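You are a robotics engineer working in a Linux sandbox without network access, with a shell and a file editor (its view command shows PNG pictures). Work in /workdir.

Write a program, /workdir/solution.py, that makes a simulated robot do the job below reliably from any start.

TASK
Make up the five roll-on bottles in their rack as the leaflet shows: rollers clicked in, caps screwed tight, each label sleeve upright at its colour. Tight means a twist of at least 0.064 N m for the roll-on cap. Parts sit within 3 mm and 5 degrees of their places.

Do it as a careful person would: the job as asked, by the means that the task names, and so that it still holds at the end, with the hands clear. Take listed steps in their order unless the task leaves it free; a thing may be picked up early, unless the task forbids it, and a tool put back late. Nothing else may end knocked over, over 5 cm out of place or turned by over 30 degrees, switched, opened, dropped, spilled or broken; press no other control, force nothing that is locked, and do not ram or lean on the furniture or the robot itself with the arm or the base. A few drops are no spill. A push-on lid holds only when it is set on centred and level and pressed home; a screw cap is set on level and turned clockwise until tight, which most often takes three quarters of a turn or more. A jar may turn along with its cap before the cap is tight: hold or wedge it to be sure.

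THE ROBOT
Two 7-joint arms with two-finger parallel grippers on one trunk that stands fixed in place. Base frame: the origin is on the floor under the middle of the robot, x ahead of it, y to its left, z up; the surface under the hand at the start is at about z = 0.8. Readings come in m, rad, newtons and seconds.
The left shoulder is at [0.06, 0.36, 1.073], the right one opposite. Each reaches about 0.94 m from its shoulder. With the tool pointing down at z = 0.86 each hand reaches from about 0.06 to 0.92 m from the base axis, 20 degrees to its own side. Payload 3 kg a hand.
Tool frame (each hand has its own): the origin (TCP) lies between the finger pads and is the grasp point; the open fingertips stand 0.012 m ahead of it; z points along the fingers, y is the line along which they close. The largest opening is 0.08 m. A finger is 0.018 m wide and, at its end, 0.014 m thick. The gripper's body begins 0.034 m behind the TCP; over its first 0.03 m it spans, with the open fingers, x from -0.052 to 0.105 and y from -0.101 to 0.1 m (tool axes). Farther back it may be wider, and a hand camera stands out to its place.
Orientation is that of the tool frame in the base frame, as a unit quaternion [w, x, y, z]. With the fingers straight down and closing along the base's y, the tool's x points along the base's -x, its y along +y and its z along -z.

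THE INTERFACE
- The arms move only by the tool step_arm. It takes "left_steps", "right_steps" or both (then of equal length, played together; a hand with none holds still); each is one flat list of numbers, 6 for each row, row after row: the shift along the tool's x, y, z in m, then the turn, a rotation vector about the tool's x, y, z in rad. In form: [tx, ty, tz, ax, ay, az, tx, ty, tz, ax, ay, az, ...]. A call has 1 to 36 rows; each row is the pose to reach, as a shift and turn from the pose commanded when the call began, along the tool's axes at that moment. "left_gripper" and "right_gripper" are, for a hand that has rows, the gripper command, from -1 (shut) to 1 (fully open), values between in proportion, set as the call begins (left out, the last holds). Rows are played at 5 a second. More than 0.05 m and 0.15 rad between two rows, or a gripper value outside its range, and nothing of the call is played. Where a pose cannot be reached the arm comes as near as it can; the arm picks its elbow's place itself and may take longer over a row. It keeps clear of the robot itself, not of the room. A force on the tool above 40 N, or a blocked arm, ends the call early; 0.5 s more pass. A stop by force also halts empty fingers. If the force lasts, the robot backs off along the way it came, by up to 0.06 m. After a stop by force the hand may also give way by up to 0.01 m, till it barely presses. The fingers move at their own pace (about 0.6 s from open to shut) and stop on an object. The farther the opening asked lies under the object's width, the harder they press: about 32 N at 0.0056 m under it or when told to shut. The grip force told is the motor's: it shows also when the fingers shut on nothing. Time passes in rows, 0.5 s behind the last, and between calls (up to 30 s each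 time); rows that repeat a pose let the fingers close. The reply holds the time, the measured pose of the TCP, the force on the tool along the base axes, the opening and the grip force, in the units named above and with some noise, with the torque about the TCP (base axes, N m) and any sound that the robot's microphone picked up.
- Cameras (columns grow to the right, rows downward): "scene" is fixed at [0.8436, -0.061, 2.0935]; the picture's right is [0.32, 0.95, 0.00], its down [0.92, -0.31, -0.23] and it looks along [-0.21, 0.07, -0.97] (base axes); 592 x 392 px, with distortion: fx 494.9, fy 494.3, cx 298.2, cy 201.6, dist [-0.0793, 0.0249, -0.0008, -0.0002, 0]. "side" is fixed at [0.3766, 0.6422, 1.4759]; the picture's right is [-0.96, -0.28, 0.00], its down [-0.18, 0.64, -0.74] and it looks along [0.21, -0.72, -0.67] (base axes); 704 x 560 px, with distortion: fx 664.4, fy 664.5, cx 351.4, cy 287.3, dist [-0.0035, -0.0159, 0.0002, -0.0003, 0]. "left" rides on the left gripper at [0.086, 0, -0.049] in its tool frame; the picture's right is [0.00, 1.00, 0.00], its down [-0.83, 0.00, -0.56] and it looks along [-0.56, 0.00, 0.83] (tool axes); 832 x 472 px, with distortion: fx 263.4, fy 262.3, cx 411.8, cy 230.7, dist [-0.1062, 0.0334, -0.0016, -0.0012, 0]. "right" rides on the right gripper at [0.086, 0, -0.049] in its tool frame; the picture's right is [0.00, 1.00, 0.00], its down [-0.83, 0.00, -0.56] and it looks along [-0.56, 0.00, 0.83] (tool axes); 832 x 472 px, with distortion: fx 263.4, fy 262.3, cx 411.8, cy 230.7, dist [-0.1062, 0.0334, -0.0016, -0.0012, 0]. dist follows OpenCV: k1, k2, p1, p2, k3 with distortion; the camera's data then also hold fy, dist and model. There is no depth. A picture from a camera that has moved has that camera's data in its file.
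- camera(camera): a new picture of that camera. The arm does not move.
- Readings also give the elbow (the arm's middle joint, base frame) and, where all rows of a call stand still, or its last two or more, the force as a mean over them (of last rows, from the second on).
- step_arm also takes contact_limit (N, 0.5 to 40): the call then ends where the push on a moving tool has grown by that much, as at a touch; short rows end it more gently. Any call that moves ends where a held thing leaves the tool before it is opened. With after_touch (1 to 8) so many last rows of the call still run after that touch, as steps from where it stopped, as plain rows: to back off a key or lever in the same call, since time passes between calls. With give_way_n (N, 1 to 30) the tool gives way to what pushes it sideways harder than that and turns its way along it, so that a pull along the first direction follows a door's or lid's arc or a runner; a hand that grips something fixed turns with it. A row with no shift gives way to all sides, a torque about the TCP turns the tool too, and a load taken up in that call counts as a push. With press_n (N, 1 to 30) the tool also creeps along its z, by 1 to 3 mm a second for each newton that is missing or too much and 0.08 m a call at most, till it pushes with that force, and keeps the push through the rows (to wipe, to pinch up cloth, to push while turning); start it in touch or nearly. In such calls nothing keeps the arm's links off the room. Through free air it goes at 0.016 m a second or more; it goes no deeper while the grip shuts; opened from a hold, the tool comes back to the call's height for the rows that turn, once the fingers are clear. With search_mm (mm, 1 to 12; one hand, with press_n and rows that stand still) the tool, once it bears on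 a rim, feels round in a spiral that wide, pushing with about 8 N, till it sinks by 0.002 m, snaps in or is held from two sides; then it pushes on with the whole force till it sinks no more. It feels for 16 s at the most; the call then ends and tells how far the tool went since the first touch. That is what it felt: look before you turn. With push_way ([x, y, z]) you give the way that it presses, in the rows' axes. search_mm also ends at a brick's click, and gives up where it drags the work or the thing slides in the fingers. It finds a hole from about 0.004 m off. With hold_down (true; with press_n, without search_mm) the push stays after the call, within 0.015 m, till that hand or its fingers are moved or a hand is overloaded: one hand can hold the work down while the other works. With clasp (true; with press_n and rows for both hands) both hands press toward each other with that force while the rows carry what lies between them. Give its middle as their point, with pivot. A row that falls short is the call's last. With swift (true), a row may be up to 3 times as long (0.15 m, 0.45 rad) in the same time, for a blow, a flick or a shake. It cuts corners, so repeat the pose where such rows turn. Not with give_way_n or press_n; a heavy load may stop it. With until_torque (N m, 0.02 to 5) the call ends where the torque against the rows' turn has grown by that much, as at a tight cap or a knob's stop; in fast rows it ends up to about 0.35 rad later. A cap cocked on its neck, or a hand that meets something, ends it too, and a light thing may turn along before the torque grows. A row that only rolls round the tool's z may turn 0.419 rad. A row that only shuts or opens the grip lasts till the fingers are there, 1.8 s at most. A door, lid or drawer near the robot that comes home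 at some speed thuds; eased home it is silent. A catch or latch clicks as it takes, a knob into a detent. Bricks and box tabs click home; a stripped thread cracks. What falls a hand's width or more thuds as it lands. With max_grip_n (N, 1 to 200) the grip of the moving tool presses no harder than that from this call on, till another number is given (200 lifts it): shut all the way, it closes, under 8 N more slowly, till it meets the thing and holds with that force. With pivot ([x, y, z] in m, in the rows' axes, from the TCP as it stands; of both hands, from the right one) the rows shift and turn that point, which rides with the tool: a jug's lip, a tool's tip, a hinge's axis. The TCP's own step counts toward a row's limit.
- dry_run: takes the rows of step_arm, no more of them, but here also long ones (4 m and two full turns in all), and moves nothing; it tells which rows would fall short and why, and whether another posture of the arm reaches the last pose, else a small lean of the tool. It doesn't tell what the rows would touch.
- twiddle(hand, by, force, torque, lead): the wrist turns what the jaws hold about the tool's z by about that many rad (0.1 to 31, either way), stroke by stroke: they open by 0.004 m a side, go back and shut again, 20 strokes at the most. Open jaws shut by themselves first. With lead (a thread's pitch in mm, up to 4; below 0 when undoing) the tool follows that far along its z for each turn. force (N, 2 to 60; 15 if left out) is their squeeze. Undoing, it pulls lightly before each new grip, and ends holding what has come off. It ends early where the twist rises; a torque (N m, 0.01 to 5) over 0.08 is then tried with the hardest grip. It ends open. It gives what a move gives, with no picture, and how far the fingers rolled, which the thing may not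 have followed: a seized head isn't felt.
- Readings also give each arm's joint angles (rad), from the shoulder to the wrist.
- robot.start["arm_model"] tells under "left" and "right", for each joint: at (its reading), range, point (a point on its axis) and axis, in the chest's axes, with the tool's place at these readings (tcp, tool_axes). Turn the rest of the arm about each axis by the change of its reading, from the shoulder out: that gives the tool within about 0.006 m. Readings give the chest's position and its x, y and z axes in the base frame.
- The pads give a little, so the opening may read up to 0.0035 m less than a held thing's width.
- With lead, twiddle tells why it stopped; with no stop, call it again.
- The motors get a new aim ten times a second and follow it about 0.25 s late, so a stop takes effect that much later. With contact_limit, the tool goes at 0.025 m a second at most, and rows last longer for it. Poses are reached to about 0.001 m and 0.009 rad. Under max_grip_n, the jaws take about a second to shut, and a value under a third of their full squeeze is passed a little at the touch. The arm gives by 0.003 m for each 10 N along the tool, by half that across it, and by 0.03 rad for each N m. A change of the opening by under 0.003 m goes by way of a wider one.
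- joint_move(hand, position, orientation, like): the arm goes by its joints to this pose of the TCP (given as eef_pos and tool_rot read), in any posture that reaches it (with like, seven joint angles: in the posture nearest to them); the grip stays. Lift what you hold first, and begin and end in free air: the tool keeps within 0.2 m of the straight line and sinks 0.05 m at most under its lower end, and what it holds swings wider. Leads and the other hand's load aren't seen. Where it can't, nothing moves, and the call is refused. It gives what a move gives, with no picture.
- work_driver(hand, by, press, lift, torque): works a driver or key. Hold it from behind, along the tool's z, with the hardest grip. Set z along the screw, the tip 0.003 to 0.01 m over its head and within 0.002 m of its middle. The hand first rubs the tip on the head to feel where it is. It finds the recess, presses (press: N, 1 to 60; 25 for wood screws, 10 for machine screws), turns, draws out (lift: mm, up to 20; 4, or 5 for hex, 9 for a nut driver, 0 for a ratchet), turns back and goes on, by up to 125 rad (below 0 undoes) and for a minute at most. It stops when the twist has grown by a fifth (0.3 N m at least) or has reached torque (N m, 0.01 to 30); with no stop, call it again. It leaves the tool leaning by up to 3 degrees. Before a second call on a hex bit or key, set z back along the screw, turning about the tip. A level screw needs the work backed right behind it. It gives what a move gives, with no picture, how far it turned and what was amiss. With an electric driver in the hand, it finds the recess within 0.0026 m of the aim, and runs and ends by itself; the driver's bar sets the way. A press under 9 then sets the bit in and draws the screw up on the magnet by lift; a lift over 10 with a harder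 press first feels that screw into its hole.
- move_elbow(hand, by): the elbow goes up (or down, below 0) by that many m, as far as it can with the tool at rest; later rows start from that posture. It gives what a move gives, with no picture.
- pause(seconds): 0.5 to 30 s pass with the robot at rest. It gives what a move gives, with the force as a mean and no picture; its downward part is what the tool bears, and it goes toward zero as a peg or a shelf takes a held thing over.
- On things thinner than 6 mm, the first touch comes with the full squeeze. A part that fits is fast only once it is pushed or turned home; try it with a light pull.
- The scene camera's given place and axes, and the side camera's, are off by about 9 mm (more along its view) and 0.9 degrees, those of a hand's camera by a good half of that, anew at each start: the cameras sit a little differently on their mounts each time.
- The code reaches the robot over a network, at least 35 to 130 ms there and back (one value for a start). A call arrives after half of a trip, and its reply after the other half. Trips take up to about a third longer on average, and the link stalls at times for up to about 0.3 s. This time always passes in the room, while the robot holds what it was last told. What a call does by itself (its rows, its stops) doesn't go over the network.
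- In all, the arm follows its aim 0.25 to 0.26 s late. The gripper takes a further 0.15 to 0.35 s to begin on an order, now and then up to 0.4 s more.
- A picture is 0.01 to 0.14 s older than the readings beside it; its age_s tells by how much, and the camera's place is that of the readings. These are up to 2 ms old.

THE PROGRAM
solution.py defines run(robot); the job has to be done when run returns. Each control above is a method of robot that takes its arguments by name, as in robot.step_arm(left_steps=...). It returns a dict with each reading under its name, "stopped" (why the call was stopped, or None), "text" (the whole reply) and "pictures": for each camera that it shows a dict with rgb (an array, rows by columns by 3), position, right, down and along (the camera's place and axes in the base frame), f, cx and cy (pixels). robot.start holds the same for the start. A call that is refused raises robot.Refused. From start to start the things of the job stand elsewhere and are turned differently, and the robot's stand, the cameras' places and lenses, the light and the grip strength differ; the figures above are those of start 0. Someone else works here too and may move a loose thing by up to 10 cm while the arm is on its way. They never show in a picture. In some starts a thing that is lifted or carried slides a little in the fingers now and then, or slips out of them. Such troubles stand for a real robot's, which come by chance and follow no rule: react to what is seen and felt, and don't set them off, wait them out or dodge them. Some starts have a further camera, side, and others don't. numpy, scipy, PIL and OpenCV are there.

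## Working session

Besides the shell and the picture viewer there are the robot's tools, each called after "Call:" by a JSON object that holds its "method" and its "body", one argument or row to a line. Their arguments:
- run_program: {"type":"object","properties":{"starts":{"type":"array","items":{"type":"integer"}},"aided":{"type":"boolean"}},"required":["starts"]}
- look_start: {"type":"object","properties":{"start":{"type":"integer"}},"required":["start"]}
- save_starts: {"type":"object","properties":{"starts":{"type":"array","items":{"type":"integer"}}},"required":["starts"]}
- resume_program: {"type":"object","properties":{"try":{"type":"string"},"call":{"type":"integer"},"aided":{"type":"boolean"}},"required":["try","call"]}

Start 0 reads:
time: 0.0
left_eef_pos: [0.6063, 0.1341, 1.1168]
left_tool_rot: [0.0, 0.0, 1.0, 0.0]
left_contact_force: [0.0, -0.8, -0.5]
left_torque: [-0.01, 0.0, 0.02]
left_finger_gap: 0.08
left_gripper_force: 0.0
left_joint angles: [0.314, 0.101, 0.082, 1.822, -0.009, 1.218, 0.398]
left_elbow: [0.1645, 0.3183, 1.3793]
right_eef_pos: [0.4908, -0.2624, 1.096]
right_tool_rot: [0.0, 0.0, 1.0, 0.0]
right_contact_force: [0.7, -0.5, 0.4]
right_torque: [0.0, 0.01, 0.0]
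right_finger_gap: 0.0801
right_gripper_force: 0.1
right_joint angles: [0.112, -0.34, 0.103, 2.367, 0.038, 1.115, 0.192]
right_elbow: [0.0285, -0.3559, 1.399]
chest position: [0.0001, 0.0001, 1.073]
chest axes: [[1.0, 0.0, 0.0], [0.0, 1.0, 0.0], [0.0, 0.0, 1.0]]
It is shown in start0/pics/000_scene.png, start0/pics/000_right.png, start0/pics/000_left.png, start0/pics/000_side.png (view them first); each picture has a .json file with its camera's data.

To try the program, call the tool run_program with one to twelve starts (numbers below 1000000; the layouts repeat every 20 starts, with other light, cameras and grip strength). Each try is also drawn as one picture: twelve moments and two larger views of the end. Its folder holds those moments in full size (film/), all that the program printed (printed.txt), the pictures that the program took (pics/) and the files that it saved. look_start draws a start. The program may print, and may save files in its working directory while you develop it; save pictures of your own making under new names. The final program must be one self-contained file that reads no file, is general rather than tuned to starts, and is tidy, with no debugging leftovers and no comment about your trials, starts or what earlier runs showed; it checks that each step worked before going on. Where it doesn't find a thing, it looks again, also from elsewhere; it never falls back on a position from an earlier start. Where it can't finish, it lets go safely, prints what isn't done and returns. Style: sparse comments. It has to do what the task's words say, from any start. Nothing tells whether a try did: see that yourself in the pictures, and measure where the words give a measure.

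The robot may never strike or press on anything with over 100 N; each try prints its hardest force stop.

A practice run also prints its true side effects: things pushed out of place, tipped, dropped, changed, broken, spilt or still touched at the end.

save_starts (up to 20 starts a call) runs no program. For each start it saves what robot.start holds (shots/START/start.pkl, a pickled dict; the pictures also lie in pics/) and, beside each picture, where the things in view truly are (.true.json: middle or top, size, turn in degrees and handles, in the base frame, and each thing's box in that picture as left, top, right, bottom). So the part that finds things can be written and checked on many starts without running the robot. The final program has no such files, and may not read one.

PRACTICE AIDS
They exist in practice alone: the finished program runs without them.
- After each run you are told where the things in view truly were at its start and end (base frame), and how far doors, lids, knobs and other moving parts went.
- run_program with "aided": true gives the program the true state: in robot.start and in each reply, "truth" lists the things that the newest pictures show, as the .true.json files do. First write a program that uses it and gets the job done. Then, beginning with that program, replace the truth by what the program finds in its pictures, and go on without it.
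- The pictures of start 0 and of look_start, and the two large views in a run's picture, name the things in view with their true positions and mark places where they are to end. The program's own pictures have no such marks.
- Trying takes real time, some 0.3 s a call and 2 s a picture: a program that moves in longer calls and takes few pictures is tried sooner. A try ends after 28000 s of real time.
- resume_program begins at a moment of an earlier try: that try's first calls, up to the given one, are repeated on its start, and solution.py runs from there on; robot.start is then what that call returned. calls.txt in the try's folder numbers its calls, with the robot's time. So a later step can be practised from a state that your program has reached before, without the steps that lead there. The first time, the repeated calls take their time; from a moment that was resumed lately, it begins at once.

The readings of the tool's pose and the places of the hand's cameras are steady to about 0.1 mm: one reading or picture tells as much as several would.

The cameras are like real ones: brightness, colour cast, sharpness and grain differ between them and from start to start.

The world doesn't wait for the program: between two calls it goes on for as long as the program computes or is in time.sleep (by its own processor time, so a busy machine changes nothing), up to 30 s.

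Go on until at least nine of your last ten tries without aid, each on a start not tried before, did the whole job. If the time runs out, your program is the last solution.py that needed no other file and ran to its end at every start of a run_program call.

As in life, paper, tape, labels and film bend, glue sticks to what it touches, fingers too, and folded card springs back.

```bash
cd /workdir; ls -laR . | head -50; cat start0/pics/*.json; nproc; free -g
```

```text
.:
total 16
drwxr-xr-x  4 agent agent 4096 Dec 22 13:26 .
drwxr-xr-x 22 root  root  4096 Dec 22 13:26 ..
drwxr-xr-x  2 agent agent 4096 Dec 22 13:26 pics
drwxr-xr-x  3 agent agent 4096 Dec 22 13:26 start0

./pics:
total 8
drwxr-xr-x 2 agent agent 4096 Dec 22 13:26 .
drwxr-xr-x 4 agent agent 4096 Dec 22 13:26 ..

./start0:
total 12
drwxr-xr-x 3 agent agent 4096 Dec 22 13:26 .
drwxr-xr-x 4 agent agent 4096 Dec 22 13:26 ..
drwxr-xr-x 2 agent agent 4096 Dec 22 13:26 pics

./start0/pics:
total 2024
drwxr-xr-x 2 agent agent   4096 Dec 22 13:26 .
drwxr-xr-x 3 agent agent   4096 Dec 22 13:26 ..
-rw-r--r-- 1 agent agent    275 Jan  1  1970 000_left.json
-rw-r--r-- 1 agent agent 546562 Jan  1  1970 000_left.png
-rw-r--r-- 1 agent agent    275 Jan  1  1970 000_right.json
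-rw-r--r-- 1 agent agent 519760 Jan  1  1970 000_right.png
-rw-r--r-- 1 agent agent    276 Jan  1  1970 000_scene.json
-rw-r--r-- 1 agent agent 351932 Jan  1  1970 000_scene.png
-rw-r--r-- 1 agent agent    279 Jan  1  1970 000_side.json
-rw-r--r-- 1 agent agent 626146 Jan  1  1970 000_side.png
{"position": [0.5198, 0.1347, 1.1663], "right": [0.0003, 1.0, 0.0012], "down": [0.8267, -0.0008, 0.5625], "along": [0.5625, 0.0008, -0.8267], "f": 263.4, "cx": 411.8, "cy": 230.7, "fy": 262.3, "dist": [-0.1062, 0.0334, -0.0016, -0.0012, 0], "model": "radial", "age_s": 0.035}{"position": [0.4043, -0.2621, 1.1451], "right": [0.0003, 1.0, 0.001], "down": [0.8268, -0.0008, 0.5625], "along": [0.5625, 0.0007, -0.8268], "f": 263.4, "cx": 411.8, "cy": 230.7, "fy": 262.3, "dist": [-0.1062, 0.0334, -0.0016, -0.0012, 0], "model": "radial", "age_s": 0.033}{"position": [0.8436, -0.061, 2.0935], "right": [0.3187, 0.9478, 0.0], "down": [0.9232, -0.3105, -0.2265], "along": [-0.2147, 0.0722, -0.974], "f": 494.9, "cx": 298.2, "cy": 201.6, "fy": 494.3, "dist": [-0.0793, 0.0249, -0.0008, -0.0002, 0], "model": "radial", "age_s": 0.047}{"position": [0.3766, 0.6422, 1.4759], "right": [-0.9611, -0.2763, 0.0], "down": [-0.1844, 0.6413, -0.7448], "along": [0.2058, -0.7158, -0.6673], "f": 664.4, "cx": 351.4, "cy": 287.3, "fy": 664.5, "dist": [-0.0035, -0.0159, 0.0002, -0.0003, 0], "model": "radial", "age_s": 0.054}2
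               total        used        free      shared  buff/cache   available
Mem:               3           0           3           0           0           3
Swap:              0           0           0
```

View /workdir/start0/pics/000_scene.png

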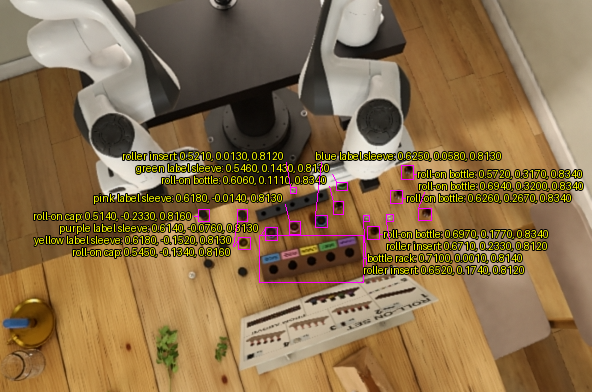

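View /workdir/start0/pics/000_right.png

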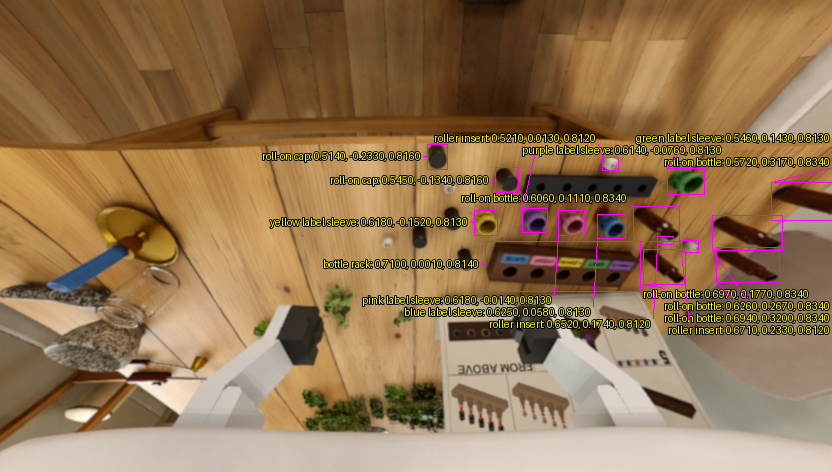

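View /workdir/start0/pics/000_left.png

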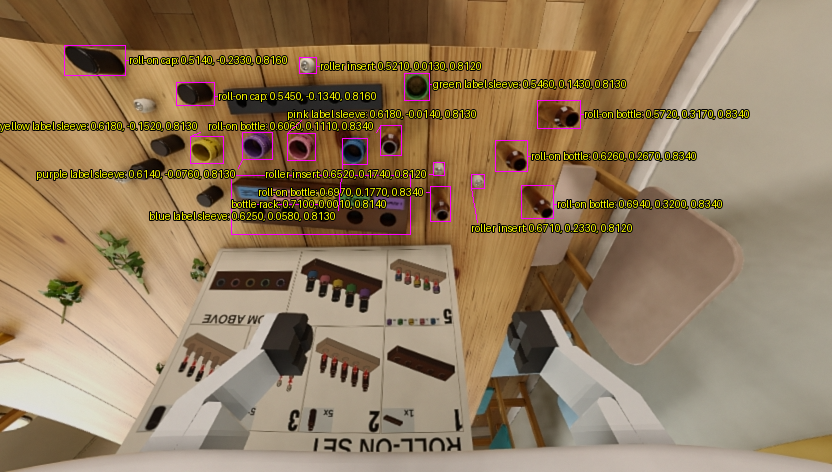

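View /workdir/start0/pics/000_side.png

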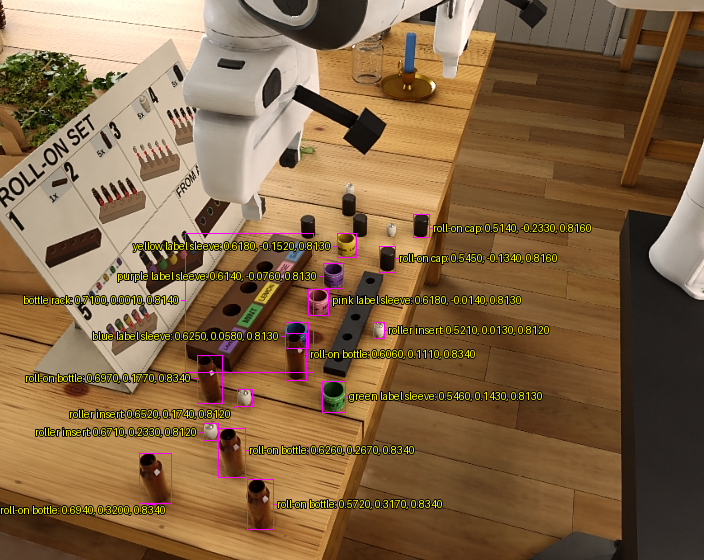

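Call:
{"method": "save_starts", "body": {
  "starts": [0,1,2,3,4,5,6,7,8,9,10,11,12,13,14,15,16,17,18,19]
}}

```text
shots/0: start.pkl, pics/000_scene.true.json, pics/000_right.true.json, pics/000_left.true.json, pics/000_side.true.json
shots/1: start.pkl, pics/000_scene.true.json, pics/000_right.true.json, pics/000_left.true.json, pics/000_side.true.json
shots/2: start.pkl, pics/000_scene.true.json, pics/000_right.true.json, pics/000_left.true.json, pics/000_side.true.json
shots/3: start.pkl, pics/000_scene.true.json, pics/000_right.true.json, pics/000_left.true.json, pics/000_side.true.json
shots/4: start.pkl, pics/000_scene.true.json, pics/000_right.true.json, pics/000_left.true.json, pics/000_side.true.json
shots/5: start.pkl, pics/000_scene.true.json, pics/000_right.true.json, pics/000_left.true.json, pics/000_side.true.json
shots/6: start.pkl, pics/000_scene.true.json, pics/000_right.true.json, pics/000_left.true.json, pics/000_side.true.json
shots/7: start.pkl, pics/000_scene.true.json, pics/000_right.true.json, pics/000_left.true.json, pics/000_side.true.json
shots/8: start.pkl, pics/000_scene.true.json, pics/000_right.true.json, pics/000_left.true.json, pics/000_side.true.json
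shots/9: start.pkl, pics/000_scene.true.json, pics/000_right.true.json, pics/000_left.true.json, pics/000_side.true.json
shots/10: start.pkl, pics/000_scene.true.json, pics/000_right.true.json, pics/000_left.true.json, pics/000_side.true.json
shots/11: start.pkl, pics/000_scene.true.json, pics/000_right.true.json, pics/000_left.true.json, pics/000_side.true.json
shots/12: start.pkl, pics/000_scene.true.json, pics/000_right.true.json, pics/000_left.true.json, pics/000_side.true.json
shots/13: start.pkl, pics/000_scene.true.json, pics/000_right.true.json, pics/000_left.true.json, pics/000_side.true.json
shots/14: start.pkl, pics/000_scene.true.json, pics/000_right.true.json, pics/000_left.true.json, pics/000_side.true.json
shots/15: start.pkl, pics/000_scene.true.json, pics/000_right.true.json, pics/000_left.true.json, pics/000_side.true.json
shots/16: start.pkl, pics/000_scene.true.json, pics/000_right.true.json, pics/000_left.true.json, pics/000_side.true.json
shots/17: start.pkl, pics/000_scene.true.json, pics/000_right.true.json, pics/000_left.true.json, pics/000_side.true.json
shots/18: start.pkl, pics/000_scene.true.json, pics/000_right.true.json, pics/000_left.true.json, pics/000_side.true.json
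shots/19: start.pkl, pics/000_scene.true.json, pics/000_right.true.json, pics/000_left.true.json, pics/000_side.true.json
```

```bash
cd /workdir; ls shots/0 shots/0/pics; cat shots/0/pics/000_scene.true.json; echo; cat shots/0/pics/000_left.true.json; python3 -c "
import pickle
d=pickle.load(open('shots/0/start.pkl','rb'))
for k,v in d.items():
    if k=='pictures':
        for c,p in v.items(): print(c,{a:(b if a!='rgb' else b.shape) for a,b in p.items()})
    else: print(k,v)
"; python3 -V; pip list 2>/dev/null; which gcc g++ cc
```

```text
shots/0:
pics
start.pkl

shots/0/pics:
000_left.json
000_left.png
000_left.true.json
000_right.json
000_right.png
000_right.true.json
000_scene.json
000_scene.png
000_scene.true.json
000_side.json
000_side.png
000_side.true.json
{"time_s": 0.0, "things": [{"name": "bottle rack", "centre": [0.71, 0.001, 0.814], "size": [0.26, 0.066, 0.028], "yaw": -95.0, "tilt": 0, "foot_top_z": [0.8, 0.828], "box": [259, 235, 363, 282]}, {"name": "roll-on bottle", "centre": [0.606, 0.111, 0.834], "size": [0.024, 0.024, 0.068], "yaw": 7.0, "tilt": 0, "foot_top_z": [0.8, 0.868], "box": [333, 201, 343, 214]}, {"name": "purple label sleeve", "centre": [0.614, -0.076, 0.813], "size": [0.029, 0.029, 0.026], "yaw": -91.0, "tilt": 0, "foot_top_z": [0.8, 0.826], "box": [265, 227, 277, 240]}, {"name": "roll-on bottle", "centre": [0.572, 0.317, 0.834], "size": [0.024, 0.024, 0.068], "yaw": -3.0, "tilt": 0, "foot_top_z": [0.8, 0.868], "box": [401, 165, 413, 179]}, {"name": "green label sleeve", "centre": [0.546, 0.143, 0.813], "size": [0.029, 0.029, 0.026], "yaw": 60.0, "tilt": 0, "foot_top_z": [0.8, 0.826], "box": [336, 182, 347, 190]}, {"name": "roll-on bottle", "centre": [0.697, 0.177, 0.834], "size": [0.024, 0.024, 0.068], "yaw": -48.0, "tilt": 0, "foot_top_z":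 [0.8, 0.868], "box": [367, 226, 379, 239]}, {"name": "yellow label sleeve", "centre": [0.618, -0.152, 0.813], "size": [0.029, 0.029, 0.026], "yaw": -88.0, "tilt": 0, "foot_top_z": [0.8, 0.826], "box": [238, 237, 250, 249]}, {"name": "roll-on bottle", "centre": [0.626, 0.267, 0.834], "size": [0.024, 0.024, 0.068], "yaw": -54.0, "tilt": 0, "foot_top_z": [0.8, 0.868], "box": [390, 190, 402, 203]}, {"name": "pink label sleeve", "centre": [0.618, -0.014, 0.813], "size": [0.029, 0.029, 0.026], "yaw": -83.0, "tilt": 0, "foot_top_z": [0.8, 0.826], "box": [289, 221, 300, 234]}, {"name": "roll-on bottle", "centre": [0.694, 0.32, 0.834], "size": [0.024, 0.024, 0.068], "yaw": 174.0, "tilt": 0, "foot_top_z": [0.8, 0.868], "box": [418, 208, 431, 220]}, {"name": "blue label sleeve", "centre": [0.625, 0.058, 0.813], "size": [0.029, 0.029, 0.026], "yaw": -81.0, "tilt": 0, "foot_top_z": [0.8, 0.826], "box": [315, 215, 327, 227]}, {"name": "roller insert", "centre": [0.521, 0.013, 0.812], "size": [0.016, 0.016, 0.024], "yaw": -92.0, "tilt": 0, "foot_top_z": [0.8, 0.824], "box": [290, 187, 296, 193]}, {"name": "roll-on cap", "centre": [0.545, -0.134, 0.816], "size": [0.024, 0.024, 0.032], "yaw": -62.0, "tilt": 0, "foot_top_z": [0.8, 0.832], "box": [237, 209, 247, 221]}, {"name": "roller insert", "centre": [0.671, 0.233, 0.812], "size": [0.016, 0.016, 0.024], "yaw": -124.0, "tilt": 0, "foot_top_z": [0.8, 0.824], "box": [386, 214, 393, 221]}, {"name": "roll-on cap", "centre": [0.514, -0.233, 0.816], "size": [0.024, 0.024, 0.032], "yaw": 37.0, "tilt": 0, "foot_top_z": [0.8, 0.832], "box": [198, 209, 209, 221]}, {"name": "roller insert", "centre": [0.652, 0.174, 0.812], "size": [0.016, 0.016, 0.024], "yaw": -43.0, "tilt": 0, "foot_top_z": [0.8, 0.824], "box": [363, 215, 369, 221]}]}
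{"time_s": 0.0, "things": [{"name": "bottle rack", "centre": [0.71, 0.001, 0.814], "size": [0.26, 0.066, 0.028], "yaw": -95.0, "tilt": 0, "foot_top_z": [0.8, 0.828], "box": [231, 175, 410, 234]}, {"name": "roll-on bottle", "centre": [0.606, 0.111, 0.834], "size": [0.024, 0.024, 0.068], "yaw": 7.0, "tilt": 0, "foot_top_z": [0.8, 0.868], "box": [380, 125, 401, 155]}, {"name": "purple label sleeve", "centre": [0.614, -0.076, 0.813], "size": [0.029, 0.029, 0.026], "yaw": -91.0, "tilt": 0, "foot_top_z": [0.8, 0.826], "box": [242, 132, 272, 159]}, {"name": "roll-on bottle", "centre": [0.572, 0.317, 0.834], "size": [0.024, 0.024, 0.068], "yaw": -3.0, "tilt": 0, "foot_top_z": [0.8, 0.868], "box": [537, 100, 580, 128]}, {"name": "green label sleeve", "centre": [0.546, 0.143, 0.813], "size": [0.029, 0.029, 0.026], "yaw": 60.0, "tilt": 0, "foot_top_z": [0.8, 0.826], "box": [404, 73, 429, 100]}, {"name": "roll-on bottle", "centre": [0.697, 0.177, 0.834], "size": [0.024, 0.024, 0.068], "yaw": -48.0, "tilt": 0, "foot_top_z": [0.8, 0.868], "box": [430, 186, 450, 221]}, {"name": "yellow label sleeve", "centre": [0.618, -0.152, 0.813], "size": [0.029, 0.029, 0.026], "yaw": -88.0, "tilt": 0, "foot_top_z": [0.8, 0.826], "box": [190, 136, 223, 163]}, {"name": "roll-on bottle", "centre": [0.626, 0.267, 0.834], "size": [0.024, 0.024, 0.068], "yaw": -54.0, "tilt": 0, "foot_top_z": [0.8, 0.868], "box": [495, 140, 527, 171]}, {"name": "pink label sleeve", "centre": [0.618, -0.014, 0.813], "size": [0.029, 0.029, 0.026], "yaw": -83.0, "tilt": 0, "foot_top_z": [0.8, 0.826], "box": [287, 133, 315, 160]}, {"name": "roll-on bottle", "centre": [0.694, 0.32, 0.834], "size": [0.024, 0.024, 0.068], "yaw": 174.0, "tilt": 0, "foot_top_z": [0.8, 0.868], "box": [521, 185, 553, 218]}, {"name": "blue label sleeve",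 "centre": [0.625, 0.058, 0.813], "size": [0.029, 0.029, 0.026], "yaw": -81.0, "tilt": 0, "foot_top_z": [0.8, 0.826], "box": [342, 138, 367, 164]}, {"name": "roller insert", "centre": [0.521, 0.013, 0.812], "size": [0.016, 0.016, 0.024], "yaw": -92.0, "tilt": 0, "foot_top_z": [0.8, 0.824], "box": [299, 57, 316, 73]}, {"name": "roll-on cap", "centre": [0.545, -0.134, 0.816], "size": [0.024, 0.024, 0.032], "yaw": -62.0, "tilt": 0, "foot_top_z": [0.8, 0.832], "box": [176, 82, 214, 105]}, {"name": "roller insert", "centre": [0.671, 0.233, 0.812], "size": [0.016, 0.016, 0.024], "yaw": -124.0, "tilt": 0, "foot_top_z": [0.8, 0.824], "box": [471, 174, 484, 188]}, {"name": "roll-on cap", "centre": [0.514, -0.233, 0.816], "size": [0.024, 0.024, 0.032], "yaw": 37.0, "tilt": 0, "foot_top_z": [0.8, 0.832], "box": [64, 45, 125, 75]}, {"name": "roller insert", "centre": [0.652, 0.174, 0.812], "size": [0.016, 0.016, 0.024], "yaw": -43.0, "tilt": 0, "foot_top_z": [0.8, 0.824], "box": [433, 162, 444, 175]}]}stopped None
text time: 0.0
left_eef_pos: [0.6063, 0.1341, 1.1168]
left_tool_rot: [0.0, 0.0, 1.0, 0.0]
left_contact_force: [0.0, -0.8, -0.5]
left_torque: [-0.01, 0.0, 0.02]
left_finger_gap: 0.08
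left_gripper_force: 0.0
left_joint angles: [0.314, 0.101, 0.082, 1.822, -0.009, 1.218, 0.398]
left_elbow: [0.1645, 0.3183, 1.3793]
right_eef_pos: [0.4908, -0.2624, 1.096]
right_tool_rot: [0.0, 0.0, 1.0, 0.0]
right_contact_force: [0.7, -0.5, 0.4]
right_torque: [0.0, 0.01, 0.0]
right_finger_gap: 0.0801
right_gripper_force: 0.1
right_joint angles: [0.112, -0.34, 0.103, 2.367, 0.038, 1.115, 0.192]
right_elbow: [0.0285, -0.3559, 1.399]
chest position: [0.0001, 0.0001, 1.073]
chest axes: [[1.0, 0.0, 0.0], [0.0, 1.0, 0.0], [0.0, 0.0, 1.0]]
time 0.0
left_eef_pos [0.6063, 0.1341, 1.1168]
left_tool_rot [0.0, 0.0, 1.0, 0.0]
left_contact_force [0.0, -0.8, -0.5]
left_torque [-0.01, 0.0, 0.02]
left_finger_gap 0.08
left_gripper_force 0.0
left_joint angles [0.314, 0.101, 0.082, 1.822, -0.009, 1.218, 0.398]
left_elbow [0.1645, 0.3183, 1.3793]
right_eef_pos [0.4908, -0.2624, 1.096]
right_tool_rot [0.0, 0.0, 1.0, 0.0]
right_contact_force [0.7, -0.5, 0.4]
right_torque [0.0, 0.01, 0.0]
right_finger_gap 0.0801
right_gripper_force 0.1
right_joint angles [0.112, -0.34, 0.103, 2.367, 0.038, 1.115, 0.192]
right_elbow [0.0285, -0.3559, 1.399]
chest position [0.0001, 0.0001, 1.073]
chest axes [[1.0, 0.0, 0.0], [0.0, 1.0, 0.0], [0.0, 0.0, 1.0]]
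scene {'position': array([ 0.8436, -0.061 ,  2.0935]), 'right': array([0.3187, 0.9478, 0.    ]), 'down': array([ 0.9232, -0.3105, -0.2265]), 'along': array([-0.2147,  0.0722, -0.974 ]), 'f': 494.9, 'cx': 298.2, 'cy': 201.6, 'fy': 494.3, 'dist': array([-0.0793,  0.0249, -0.0008, -0.0002,  0.    ]), 'model': 'radial', 'age_s': 0.047, 'rgb': (392, 592, 3)}
right {'position': array([ 0.4043, -0.2621,  1.1451]), 'right': array([3.e-04, 1.e+00, 1.e-03]), 'down': array([ 8.268e-01, -8.000e-04,  5.625e-01]), 'along': array([ 5.625e-01,  7.000e-04, -8.268e-01]), 'f': 263.4, 'cx': 411.8, 'cy': 230.7, 'fy': 262.3, 'dist': array([-0.1062,  0.0334, -0.0016, -0.0012,  0.    ]), 'model': 'radial', 'age_s': 0.033, 'rgb': (472, 832, 3)}
left {'position': array([0.5198, 0.1347, 1.1663]), 'right': array([3.0e-04, 1.0e+00, 1.2e-03]), 'down': array([ 8.267e-01, -8.000e-04,  5.625e-01]), 'along': array([ 5.625e-01,  8.000e-04, -8.267e-01]), 'f': 263.4, 'cx': 411.8, 'cy': 230.7, 'fy': 262.3, 'dist': array([-0.1062,  0.0334, -0.0016, -0.0012,  0.    ]), 'model': 'radial', 'age_s': 0.035, 'rgb': (472, 832, 3)}
side {'position': array([0.3766, 0.6422, 1.4759]), 'right': array([-0.9611, -0.2763,  0.    ]), 'down': array([-0.1844,  0.6413, -0.7448]), 'along': array([ 0.2058, -0.7158, -0.6673]), 'f': 664.4, 'cx': 351.4, 'cy': 287.3, 'fy': 664.5, 'dist': array([-0.0035, -0.0159,  0.0002, -0.0003,  0.    ]), 'model': 'radial', 'age_s': 0.054, 'rgb': (560, 704, 3)}
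arm_model {'left': {'at': [0.31398, 0.10193, 0.08168, 1.82143, -0.00873, 1.21859, 0.39828], 'range': [[-2.86234, 2.86234], [-1.72788, 1.72788], [-2.86234, 2.86234], [0.10472, 3.03687], [-2.86234, 2.86234], [-0.57596, 3.12414], [-3.64774, 2.07694]], 'point': [[0.06, 0.36, 0.0], [0.06, 0.36, 0.0], [0.0906, 0.3501, 0.3144], [0.1663, 0.3184, 0.306], [0.5251, 0.1683, 0.2509], [0.5251, 0.1683, 0.2509], [0.6062, 0.1341, 0.1439]], 'axis': [[0.0, 0.0, -1.0], [0.3088, 0.9511, 0.0], [-0.0968, 0.0314, -0.9948], [0.385, 0.9229, -0.0083], [-0.8651, 0.364, 0.345], [0.3878, 0.9217, -0.0001], [0.0, 0.0001, 1.0]], 'slides': [False, False, False, False, False, False, False], 'tcp': [0.6062, 0.1341, 0.0439], 'tool_axes': [[-1.0, 0.0, 0.0], [0.0, 1.0, -0.0001], [0.0, -0.0001, -1.0]]}, 'right': {'at': [0.11135, -0.34069, 0.10297, 2.36667, 0.03822, 1.11439, 0.19181], 'range': [[-2.86234, 2.86234], [-1.72788, 1.72788], [-2.86234, 2.86234], [0.10472, 3.03687], [-2.86234, 2.86234], [-0.57596, 3.12414], [-3.64774, 2.07694]], 'point': [[0.06, -0.36, 0.0], [0.06, -0.36, 0.0], [-0.0449, -0.3717, 0.2978], [0.031, -0.3547, 0.3253], [0.4044, -0.279, 0.23], [0.4044, -0.279, 0.23], [0.4908, -0.2623, 0.1229]], 'axis': [[0.0, 0.0, 1.0], [-0.1112, 0.9938, 0.0], [-0.332, -0.0371, 0.9425], [-0.2069, 0.9778, -0.0344], [0.8811, 0.171, -0.4409], [-0.1906, 0.9817, -0.0001], [-0.0002, -0.0002, -1.0]], 'slides': [False, False, False, False, False, False, False], 'tcp': [0.4908, -0.2623, 0.0229], 'tool_axes': [[-1.0, 0.0001, 0.0002], [0.0001, 1.0, -0.0002], [-0.0002, -0.0002, -1.0]]}}
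Python 3.13.15which: no gcc in (/usr/local/sbin:/usr/local/bin:/usr/sbin:/usr/bin:/sbin:/bin)
which: no g++ in (/usr/local/sbin:/usr/local/bin:/usr/sbin:/usr/bin:/sbin:/bin)
which: no cc in (/usr/local/sbin:/usr/local/bin:/usr/sbin:/usr/bin:/sbin:/bin)
```

View /workdir/shots/0/pics/000_side.png

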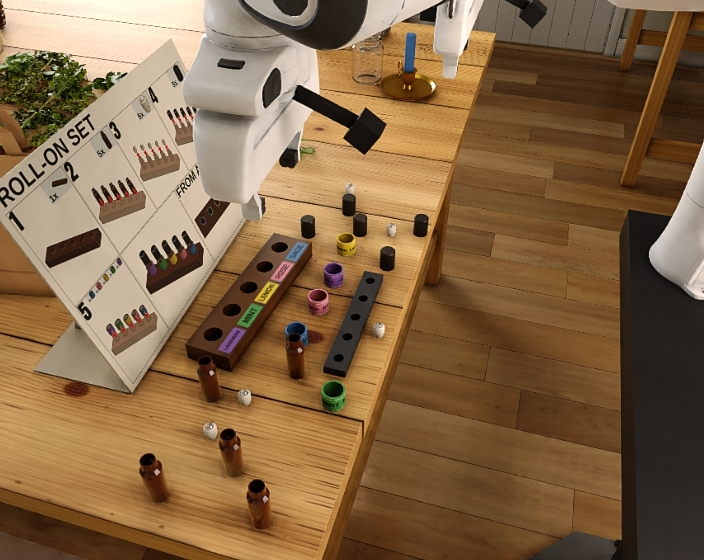

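```bash
cd /workdir; mkdir -p tmp; python3 -c "
import cv2,scipy,numpy;print(cv2.__version__,scipy.__version__,numpy.__version__)"
cat > mont.py <<'E'
import sys,cv2,numpy as np
def mont(files,out,cols,w=None):
    ims=[cv2.imread(f) if isinstance(f,str) else f for f in files]
    ims=[i for i in ims if i is not None]
    if w: ims=[cv2.resize(i,(w,int(i.shape[0]*w/i.shape[1])),interpolation=cv2.INTER_AREA if w<i.shape[1] else cv2.INTER_CUBIC) for i in ims]
    H=max(i.shape[0] for i in ims);W=max(i.shape[1] for i in ims)
    rows=(len(ims)+cols-1)//cols
    M=np.zeros((rows*H,cols*W,3),np.uint8)
    for k,i in enumerate(ims): M[k//cols*H:k//cols*H+i.shape[0],k%cols*W:k%cols*W+i.shape[1]]=i
    cv2.imwrite(out,M)
if __name__=='__main__':
    mont(sys.argv[4:],sys.argv[1],int(sys.argv[2]),int(sys.argv[3]) or None)
E
python3 - <<'E'
import pickle,json,glob
for s in range(20):
    d=pickle.load(open(f'shots/{s}/start.pkl','rb'))
    print(s,d['left_eef_pos'],d['right_eef_pos'],d['left_tool_rot'],d['chest position'],{c:(p['rgb'].shape[:2],p['f'],round(p['dist'][0],3),p['model']) for c,p in d['pictures'].items()})
    th={}
    for f in glob.glob(f'shots/{s}/pics/*.true.json'):
        for t in json.load(open(f))['things']: th[(t['name'],tuple(t.get('centre',t.get('top'))))]=t
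    from collections import Counter
    print('   ',dict(Counter(k[0] for k in th if 'sleeve' not in k[0])),[k[0].split()[0] for k in th if 'sleeve' in k[0]],[ (t['centre'],t['size'],t['yaw']) for t in th.values() if 'rack' in t['name']], set(t['tilt'] for t in th.values()))
E
```

```text
4.12.0 1.16.1 2.3.5
0 [0.6063, 0.1341, 1.1168] [0.4908, -0.2624, 1.096] [0.0, 0.0, 1.0, 0.0] [0.0001, 0.0001, 1.073] {'scene': ((392, 592), 494.9, np.float64(-0.079), 'radial'), 'right': ((472, 832), 263.4, np.float64(-0.106), 'radial'), 'left': ((472, 832), 263.4, np.float64(-0.106), 'radial'), 'side': ((560, 704), 664.4, np.float64(-0.004), 'radial')}
    {'bottle rack': 1, 'roll-on bottle': 5, 'roller insert': 3, 'roll-on cap': 2} ['purple', 'green', 'yellow', 'pink', 'blue'] [([0.71, 0.001, 0.814], [0.26, 0.066, 0.028], -95.0)] {0}
1 [0.6143, 0.3329, 1.1172] [0.49, -0.218, 1.0794] [0.0, 0.0, 1.0, 0.0] [0.0, -0.0001, 1.0731] {'scene': ((392, 592), 425.3, np.float64(-0.079), 'radial'), 'right': ((472, 832), 263.4, np.float64(-0.106), 'radial'), 'left': ((472, 832), 263.4, np.float64(-0.106), 'radial'), 'side': ((560, 704), 760.4, np.float64(-0.004), 'radial')}
    {'bottle rack': 1, 'roll-on bottle': 5, 'roller insert': 3, 'roll-on cap': 2} ['purple', 'green', 'yellow', 'pink', 'blue'] [([0.722, 0.103, 0.814], [0.26, 0.066, 0.028], -93.0)] {0}
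2 [0.5804, 0.125, 1.07] [0.6046, -0.3214, 1.0656] [0.0, 0.0, 1.0, 0.0] [-0.0001, -0.0, 1.0729] {'scene': ((392, 592), 366.0, np.float64(-0.079), 'radial'), 'right': ((472, 832), 263.4, np.float64(-0.106), 'radial'), 'left': ((472, 832), 263.4, np.float64(-0.106), 'radial'), 'side': ((560, 704), 662.2, np.float64(-0.004), 'radial')}
    {'bottle rack': 1, 'roll-on bottle': 5, 'roller insert': 3, 'roll-on cap': 2} ['purple', 'green', 'yellow', 'pink', 'blue'] [([0.733, -0.029, 0.814], [0.26, 0.066, 0.028], -88.0)] {0}
3 [0.579, 0.3161, 1.0621] [0.567, -0.196, 1.0604] [0.0, 0.0, 1.0, 0.0] [0.0001, 0.0, 1.0729] {'scene': ((392, 592), 446.5, np.float64(-0.079), 'radial'), 'right': ((472, 832), 263.4, np.float64(-0.106), 'radial'), 'left': ((472, 832), 263.4, np.float64(-0.106), 'radial'), 'side': ((560, 704), 760.4, np.float64(-0.004), 'radial')}
    {'bottle rack': 1, 'roll-on bottle': 5, 'roller insert': 3, 'roll-on cap': 2} ['purple', 'green', 'yellow', 'pink', 'blue'] [([0.788, 0.086, 0.814], [0.26, 0.066, 0.028], -88.0)] {0}
4 [0.5098, 0.2153, 1.0795] [0.5329, -0.2433, 1.0574] [0.0, 0.0, 1.0, 0.0] [-0.0, -0.0, 1.0731] {'scene': ((392, 592), 398.0, np.float64(-0.079), 'radial'), 'right': ((472, 832), 263.4, np.float64(-0.106), 'radial'), 'left': ((472, 832), 263.4, np.float64(-0.106), 'radial'), 'side': ((560, 704), 704.9, np.float64(-0.004), 'radial')}
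    {'bottle rack': 1, 'roll-on bottle': 5, 'roller insert': 3, 'roll-on cap': 2} ['purple', 'green', 'yellow', 'pink', 'blue'] [([0.777, 0.086, 0.814], [0.26, 0.066, 0.028], -91.0)] {0}
5 [0.6511, 0.2194, 1.1439] [0.4785, -0.232, 1.1464] [0.0, 0.0, 1.0, 0.0] [0.0001, -0.0002, 1.0729] {'scene': ((392, 592), 494.9, np.float64(-0.079), 'radial'), 'right': ((472, 832), 263.4, np.float64(-0.106), 'radial'), 'left': ((472, 832), 263.4, np.float64(-0.106), 'radial'), 'side': ((560, 704), 643.5, np.float64(-0.004), 'radial')}
    {'bottle rack': 1, 'roll-on bottle': 5, 'roller insert': 3, 'roll-on cap': 2} ['purple', 'green', 'yellow', 'pink', 'blue'] [([0.721, -0.028, 0.814], [0.26, 0.066, 0.028], -92.0)] {0}
6 [0.5096, 0.2177, 1.1401] [0.6649, -0.1784, 1.1409] [0.0, 0.0, 1.0, 0.0] [0.0, 0.0002, 1.0732] {'scene': ((392, 592), 404.6, np.float64(-0.079), 'radial'), 'right': ((472, 832), 263.4, np.float64(-0.106), 'radial'), 'left': ((472, 832), 263.4, np.float64(-0.106), 'radial'), 'side': ((560, 704), 657.1, np.float64(-0.004), 'radial')}
    {'bottle rack': 1, 'roll-on bottle': 5, 'roller insert': 3, 'roll-on cap': 2} ['purple', 'green', 'yellow', 'pink', 'blue'] [([0.714, 0.124, 0.814], [0.26, 0.066, 0.028], -93.0)] {0}
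7 [0.5518, 0.2463, 1.1374] [0.5451, -0.2157, 1.0992] [0.0, 0.0, 1.0, 0.0] [0.0, 0.0, 1.073] {'scene': ((392, 592), 482.6, np.float64(-0.079), 'radial'), 'right': ((472, 832), 263.4, np.float64(-0.106), 'radial'), 'left': ((472, 832), 263.4, np.float64(-0.106), 'radial'), 'side': ((560, 704), 704.6, np.float64(-0.004), 'radial')}
    {'bottle rack': 1, 'roll-on bottle': 5, 'roller insert': 3, 'roll-on cap': 2} ['purple', 'green', 'yellow', 'pink', 'blue'] [([0.736, 0.039, 0.814], [0.26, 0.066, 0.028], -90.0)] {0}
8 [0.6568, 0.1489, 1.1239] [0.4646, -0.3005, 1.0721] [0.0, 0.0, 1.0, 0.0] [-0.0, -0.0001, 1.073] {'scene': ((392, 592), 446.4, np.float64(-0.079), 'radial'), 'right': ((472, 832), 263.4, np.float64(-0.106), 'radial'), 'left': ((472, 832), 263.4, np.float64(-0.106), 'radial'), 'side': ((560, 704), 697.3, np.float64(-0.004), 'radial')}
    {'bottle rack': 1, 'roll-on bottle': 5, 'roller insert': 3, 'roll-on cap': 2} ['purple', 'green', 'yellow', 'pink', 'blue'] [([0.731, -0.003, 0.814], [0.26, 0.066, 0.028], -89.0)] {0}
9 [0.5614, 0.3196, 1.1256] [0.5033, -0.1397, 1.0677] [0.0, 0.0, 1.0, 0.0] [-0.0001, 0.0001, 1.073] {'scene': ((392, 592), 408.2, np.float64(-0.079), 'radial'), 'right': ((472, 832), 263.4, np.float64(-0.106), 'radial'), 'left': ((472, 832), 263.4, np.float64(-0.106), 'radial'), 'side': ((560, 704), 715.6, np.float64(-0.004), 'radial')}
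    {'bottle rack': 1, 'roll-on bottle': 5, 'roller insert': 3, 'roll-on cap': 2} ['purple', 'green', 'yellow', 'pink', 'blue'] [([0.778, 0.1, 0.814], [0.26, 0.066, 0.028], -90.0)] {0}
10 [0.5714, 0.2654, 1.0643] [0.4691, -0.2472, 1.1044] [0.0, 0.0, 1.0, 0.0] [-0.0, 0.0001, 1.0729] {'scene': ((392, 592), 428.9, np.float64(-0.079), 'radial'), 'right': ((472, 832), 263.4, np.float64(-0.106), 'radial'), 'left': ((472, 832), 263.4, np.float64(-0.106), 'radial'), 'side': ((560, 704), 647.6, np.float64(-0.004), 'radial')}
    {'bottle rack': 1, 'roll-on bottle': 5, 'roller insert': 3, 'roll-on cap': 2} ['purple', 'green', 'yellow', 'pink', 'blue'] [([0.775, 0.052, 0.814], [0.26, 0.066, 0.028], -94.0)] {0}
11 [0.6206, 0.2202, 1.1018] [0.5596, -0.2016, 1.1453] [0.0, 0.0, 1.0, 0.0] [0.0, 0.0001, 1.0729] {'scene': ((392, 592), 494.9, np.float64(-0.079), 'radial'), 'right': ((472, 832), 263.4, np.float64(-0.106), 'radial'), 'left': ((472, 832), 263.4, np.float64(-0.106), 'radial'), 'side': ((560, 704), 648.2, np.float64(-0.004), 'radial')}
    {'bottle rack': 1, 'roll-on bottle': 5, 'roller insert': 3, 'roll-on cap': 2} ['purple', 'green', 'yellow', 'pink', 'blue'] [([0.728, 0.1, 0.814], [0.26, 0.066, 0.028], -90.0)] {0}
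12 [0.4995, 0.1342, 1.0977] [0.5238, -0.2151, 1.1044] [0.0, 0.0, 1.0, 0.0] [-0.0, -0.0, 1.0728] {'scene': ((392, 592), 394.7, np.float64(-0.079), 'radial'), 'right': ((472, 832), 263.4, np.float64(-0.106), 'radial'), 'left': ((472, 832), 263.4, np.float64(-0.106), 'radial'), 'side': ((560, 704), 666.6, np.float64(-0.004), 'radial')}
    {'bottle rack': 1, 'roll-on bottle': 5, 'roller insert': 3, 'roll-on cap': 2} ['purple', 'green', 'yellow', 'pink', 'blue'] [([0.728, 0.067, 0.814], [0.26, 0.066, 0.028], -90.0)] {0}
13 [0.4931, 0.163, 1.1019] [0.5735, -0.2264, 1.1429] [0.0, 0.0, 1.0, 0.0] [0.0002, -0.0001, 1.0731] {'scene': ((392, 592), 411.8, np.float64(-0.079), 'radial'), 'right': ((472, 832), 263.4, np.float64(-0.106), 'radial'), 'left': ((472, 832), 263.4, np.float64(-0.106), 'radial'), 'side': ((560, 704), 710.3, np.float64(-0.004), 'radial')}
    {'bottle rack': 1, 'roll-on bottle': 5, 'roller insert': 3, 'roll-on cap': 2} ['purple', 'green', 'yellow', 'pink', 'blue'] [([0.732, 0.056, 0.814], [0.26, 0.066, 0.028], -87.0)] {0}
14 [0.5298, 0.3022, 1.0599] [0.5596, -0.1575, 1.0757] [0.0, 0.0, 1.0, 0.0] [-0.0002, 0.0, 1.073] {'scene': ((392, 592), 479.7, np.float64(-0.079), 'radial'), 'right': ((472, 832), 263.4, np.float64(-0.106), 'radial'), 'left': ((472, 832), 263.4, np.float64(-0.106), 'radial'), 'side': ((560, 704), 760.4, np.float64(-0.004), 'radial')}
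    {'bottle rack': 1, 'roll-on bottle': 5, 'roller insert': 3, 'roll-on cap': 2} ['purple', 'green', 'yellow', 'pink', 'blue'] [([0.716, 0.116, 0.814], [0.26, 0.066, 0.028], -88.0)] {0}
15 [0.6428, 0.1877, 1.0531] [0.5536, -0.232, 1.1248] [0.0, 0.0, 1.0, 0.0] [0.0001, 0.0, 1.073] {'scene': ((392, 592), 494.9, np.float64(-0.079), 'radial'), 'right': ((472, 832), 263.4, np.float64(-0.106), 'radial'), 'left': ((472, 832), 263.4, np.float64(-0.106), 'radial'), 'side': ((560, 704), 760.4, np.float64(-0.004), 'radial')}
    {'bottle rack': 1, 'roll-on bottle': 5, 'roller insert': 3, 'roll-on cap': 2} ['purple', 'green', 'yellow', 'pink', 'blue'] [([0.728, 0.041, 0.814], [0.26, 0.066, 0.028], 94.0)] {0}
16 [0.492, 0.2196, 1.1391] [0.6405, -0.1831, 1.0574] [0.0, 0.0, 1.0, 0.0] [-0.0001, -0.0001, 1.0731] {'scene': ((392, 592), 411.8, np.float64(-0.079), 'radial'), 'right': ((472, 832), 263.4, np.float64(-0.106), 'radial'), 'left': ((472, 832), 263.4, np.float64(-0.106), 'radial'), 'side': ((560, 704), 714.6, np.float64(-0.004), 'radial')}
    {'bottle rack': 1, 'roll-on bottle': 5, 'roller insert': 3, 'roll-on cap': 2} ['purple', 'green', 'yellow', 'pink', 'blue'] [([0.782, 0.111, 0.814], [0.26, 0.066, 0.028], -93.0)] {0}
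17 [0.5533, 0.2299, 1.1509] [0.591, -0.2861, 1.068] [0.0, 0.0, 1.0, 0.0] [0.0001, 0.0, 1.0731] {'scene': ((392, 592), 492.8, np.float64(-0.079), 'radial'), 'right': ((472, 832), 263.4, np.float64(-0.106), 'radial'), 'left': ((472, 832), 263.4, np.float64(-0.106), 'radial'), 'side': ((560, 704), 760.4, np.float64(-0.004), 'radial')}
    {'bottle rack': 1, 'roll-on bottle': 5, 'roller insert': 3, 'roll-on cap': 2} ['purple', 'green', 'yellow', 'pink', 'blue'] [([0.778, 0.05, 0.814], [0.26, 0.066, 0.028], -90.0)] {0}
18 [0.4944, 0.161, 1.1411] [0.5646, -0.34, 1.0573] [0.0, 0.0, 1.0, 0.0] [-0.0, 0.0, 1.0729] {'scene': ((392, 592), 488.2, np.float64(-0.079), 'radial'), 'right': ((472, 832), 263.4, np.float64(-0.106), 'radial'), 'left': ((472, 832), 263.4, np.float64(-0.106), 'radial'), 'side': ((560, 704), 702.0, np.float64(-0.004), 'radial')}
    {'bottle rack': 1, 'roll-on bottle': 5, 'roller insert': 3, 'roll-on cap': 2} ['purple', 'green', 'yellow', 'pink', 'blue'] [([0.778, 0.0, 0.814], [0.26, 0.066, 0.028], -90.0)] {0}
19 [0.5568, 0.314, 1.0474] [0.6127, -0.2914, 1.1438] [0.0, 0.0, 1.0, 0.0] [-0.0, 0.0, 1.0731] {'scene': ((392, 592), 471.3, np.float64(-0.079), 'radial'), 'right': ((472, 832), 263.4, np.float64(-0.106), 'radial'), 'left': ((472, 832), 263.4, np.float64(-0.106), 'radial'), 'side': ((560, 704), 667.6, np.float64(-0.004), 'radial')}
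    {'bottle rack': 1, 'roll-on bottle': 5, 'roller insert': 3, 'roll-on cap': 2} ['purple', 'green', 'yellow', 'pink', 'blue'] [([0.728, 0.1, 0.814], [0.26, 0.066, 0.028], -90.0)] {0}
```

```bash
cd /workdir; python3 mont.py tmp/a.png 3 640 $(for i in 1 2 3 4 5 6 7 8 9; do echo shots/$i/pics/000_scene.png; done)
```

```text
(no output)
```

View /workdir/tmp/a.png

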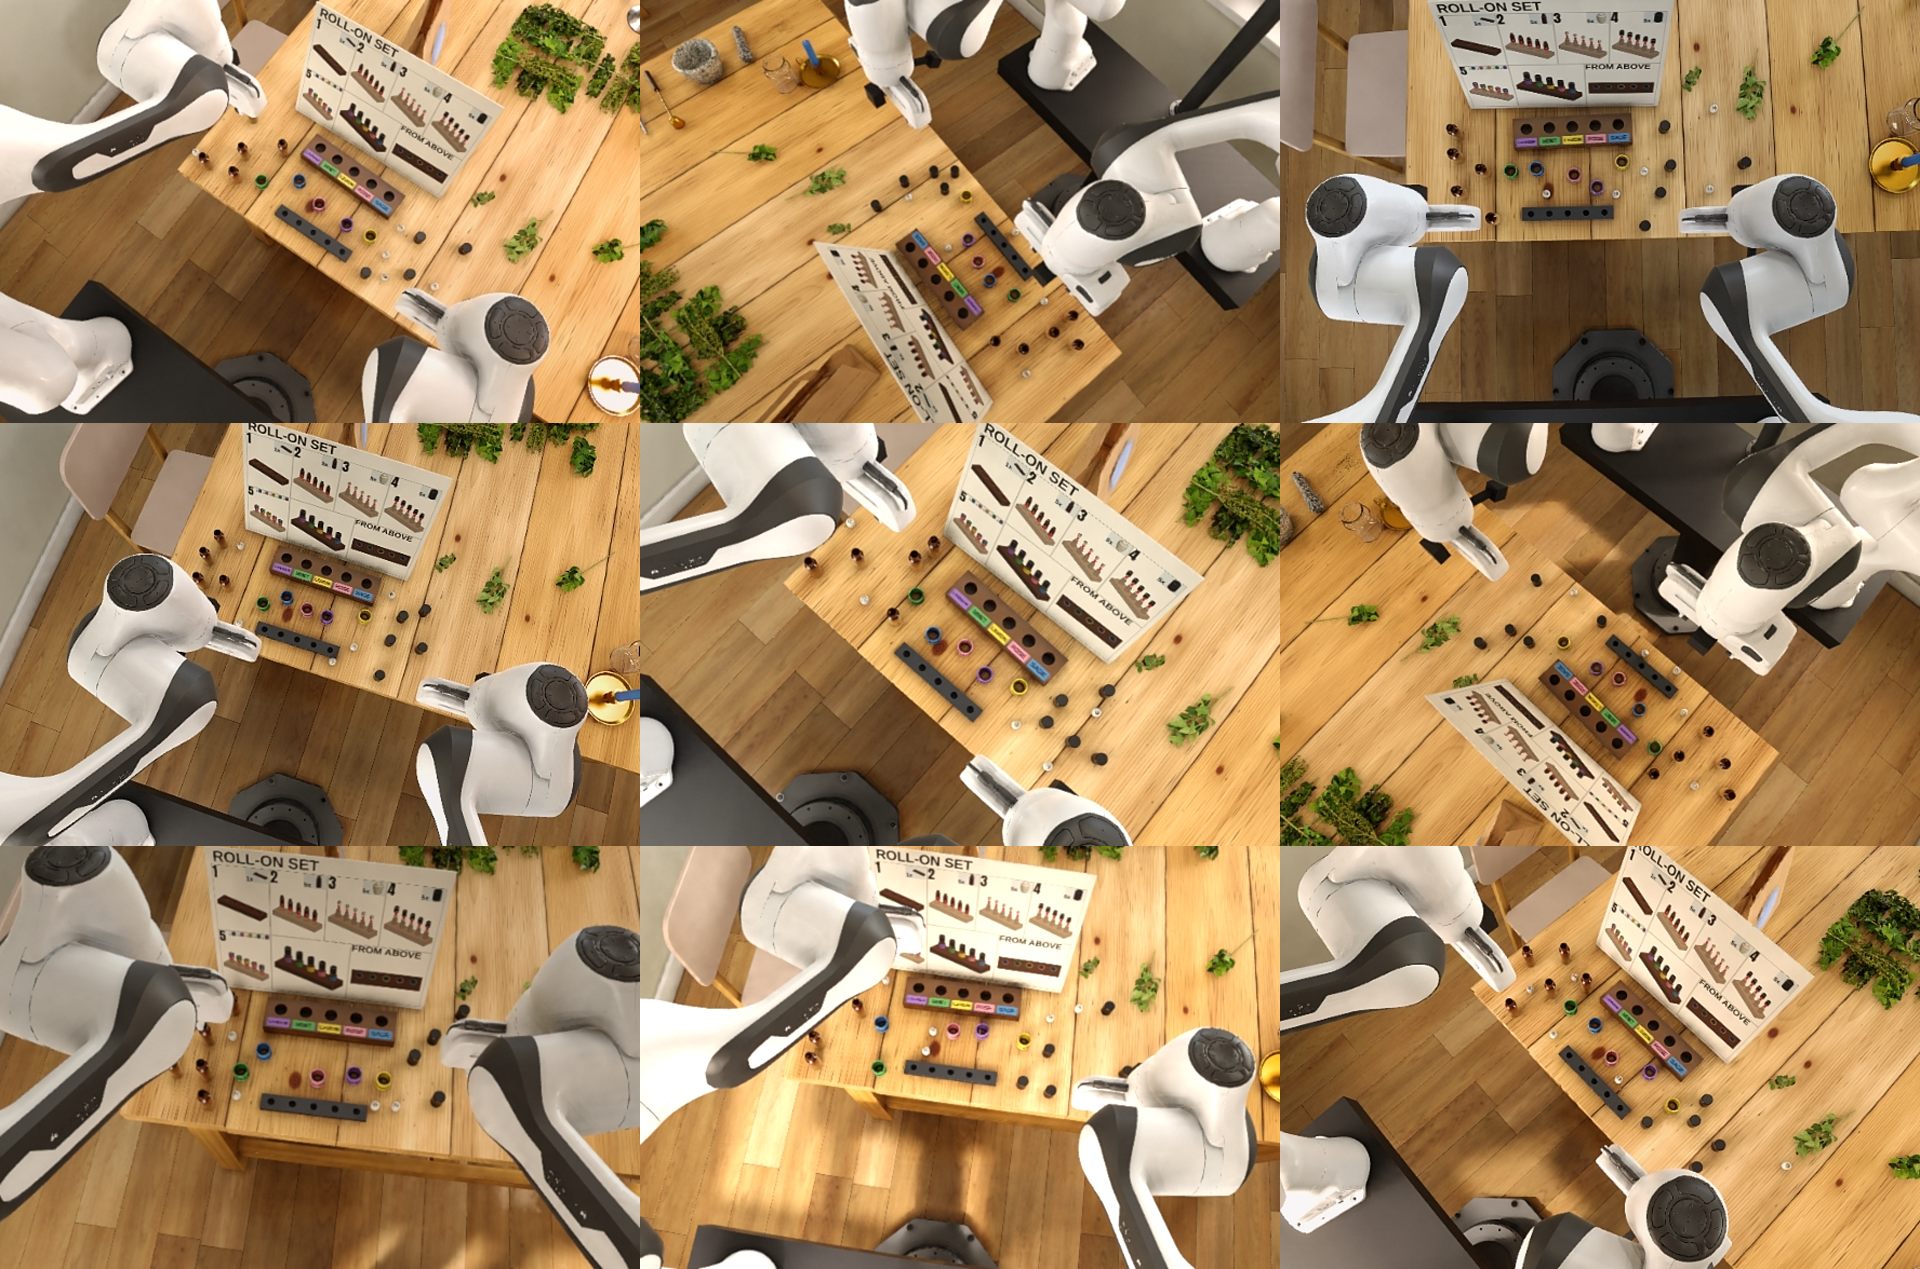

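```bash
cd /workdir; python3 mont.py tmp/a.png 4 500 $(for i in 10 11 12 13 14 15 16 17 18 19; do echo shots/$i/pics/000_scene.png; done)
```

```text
(no output)
```

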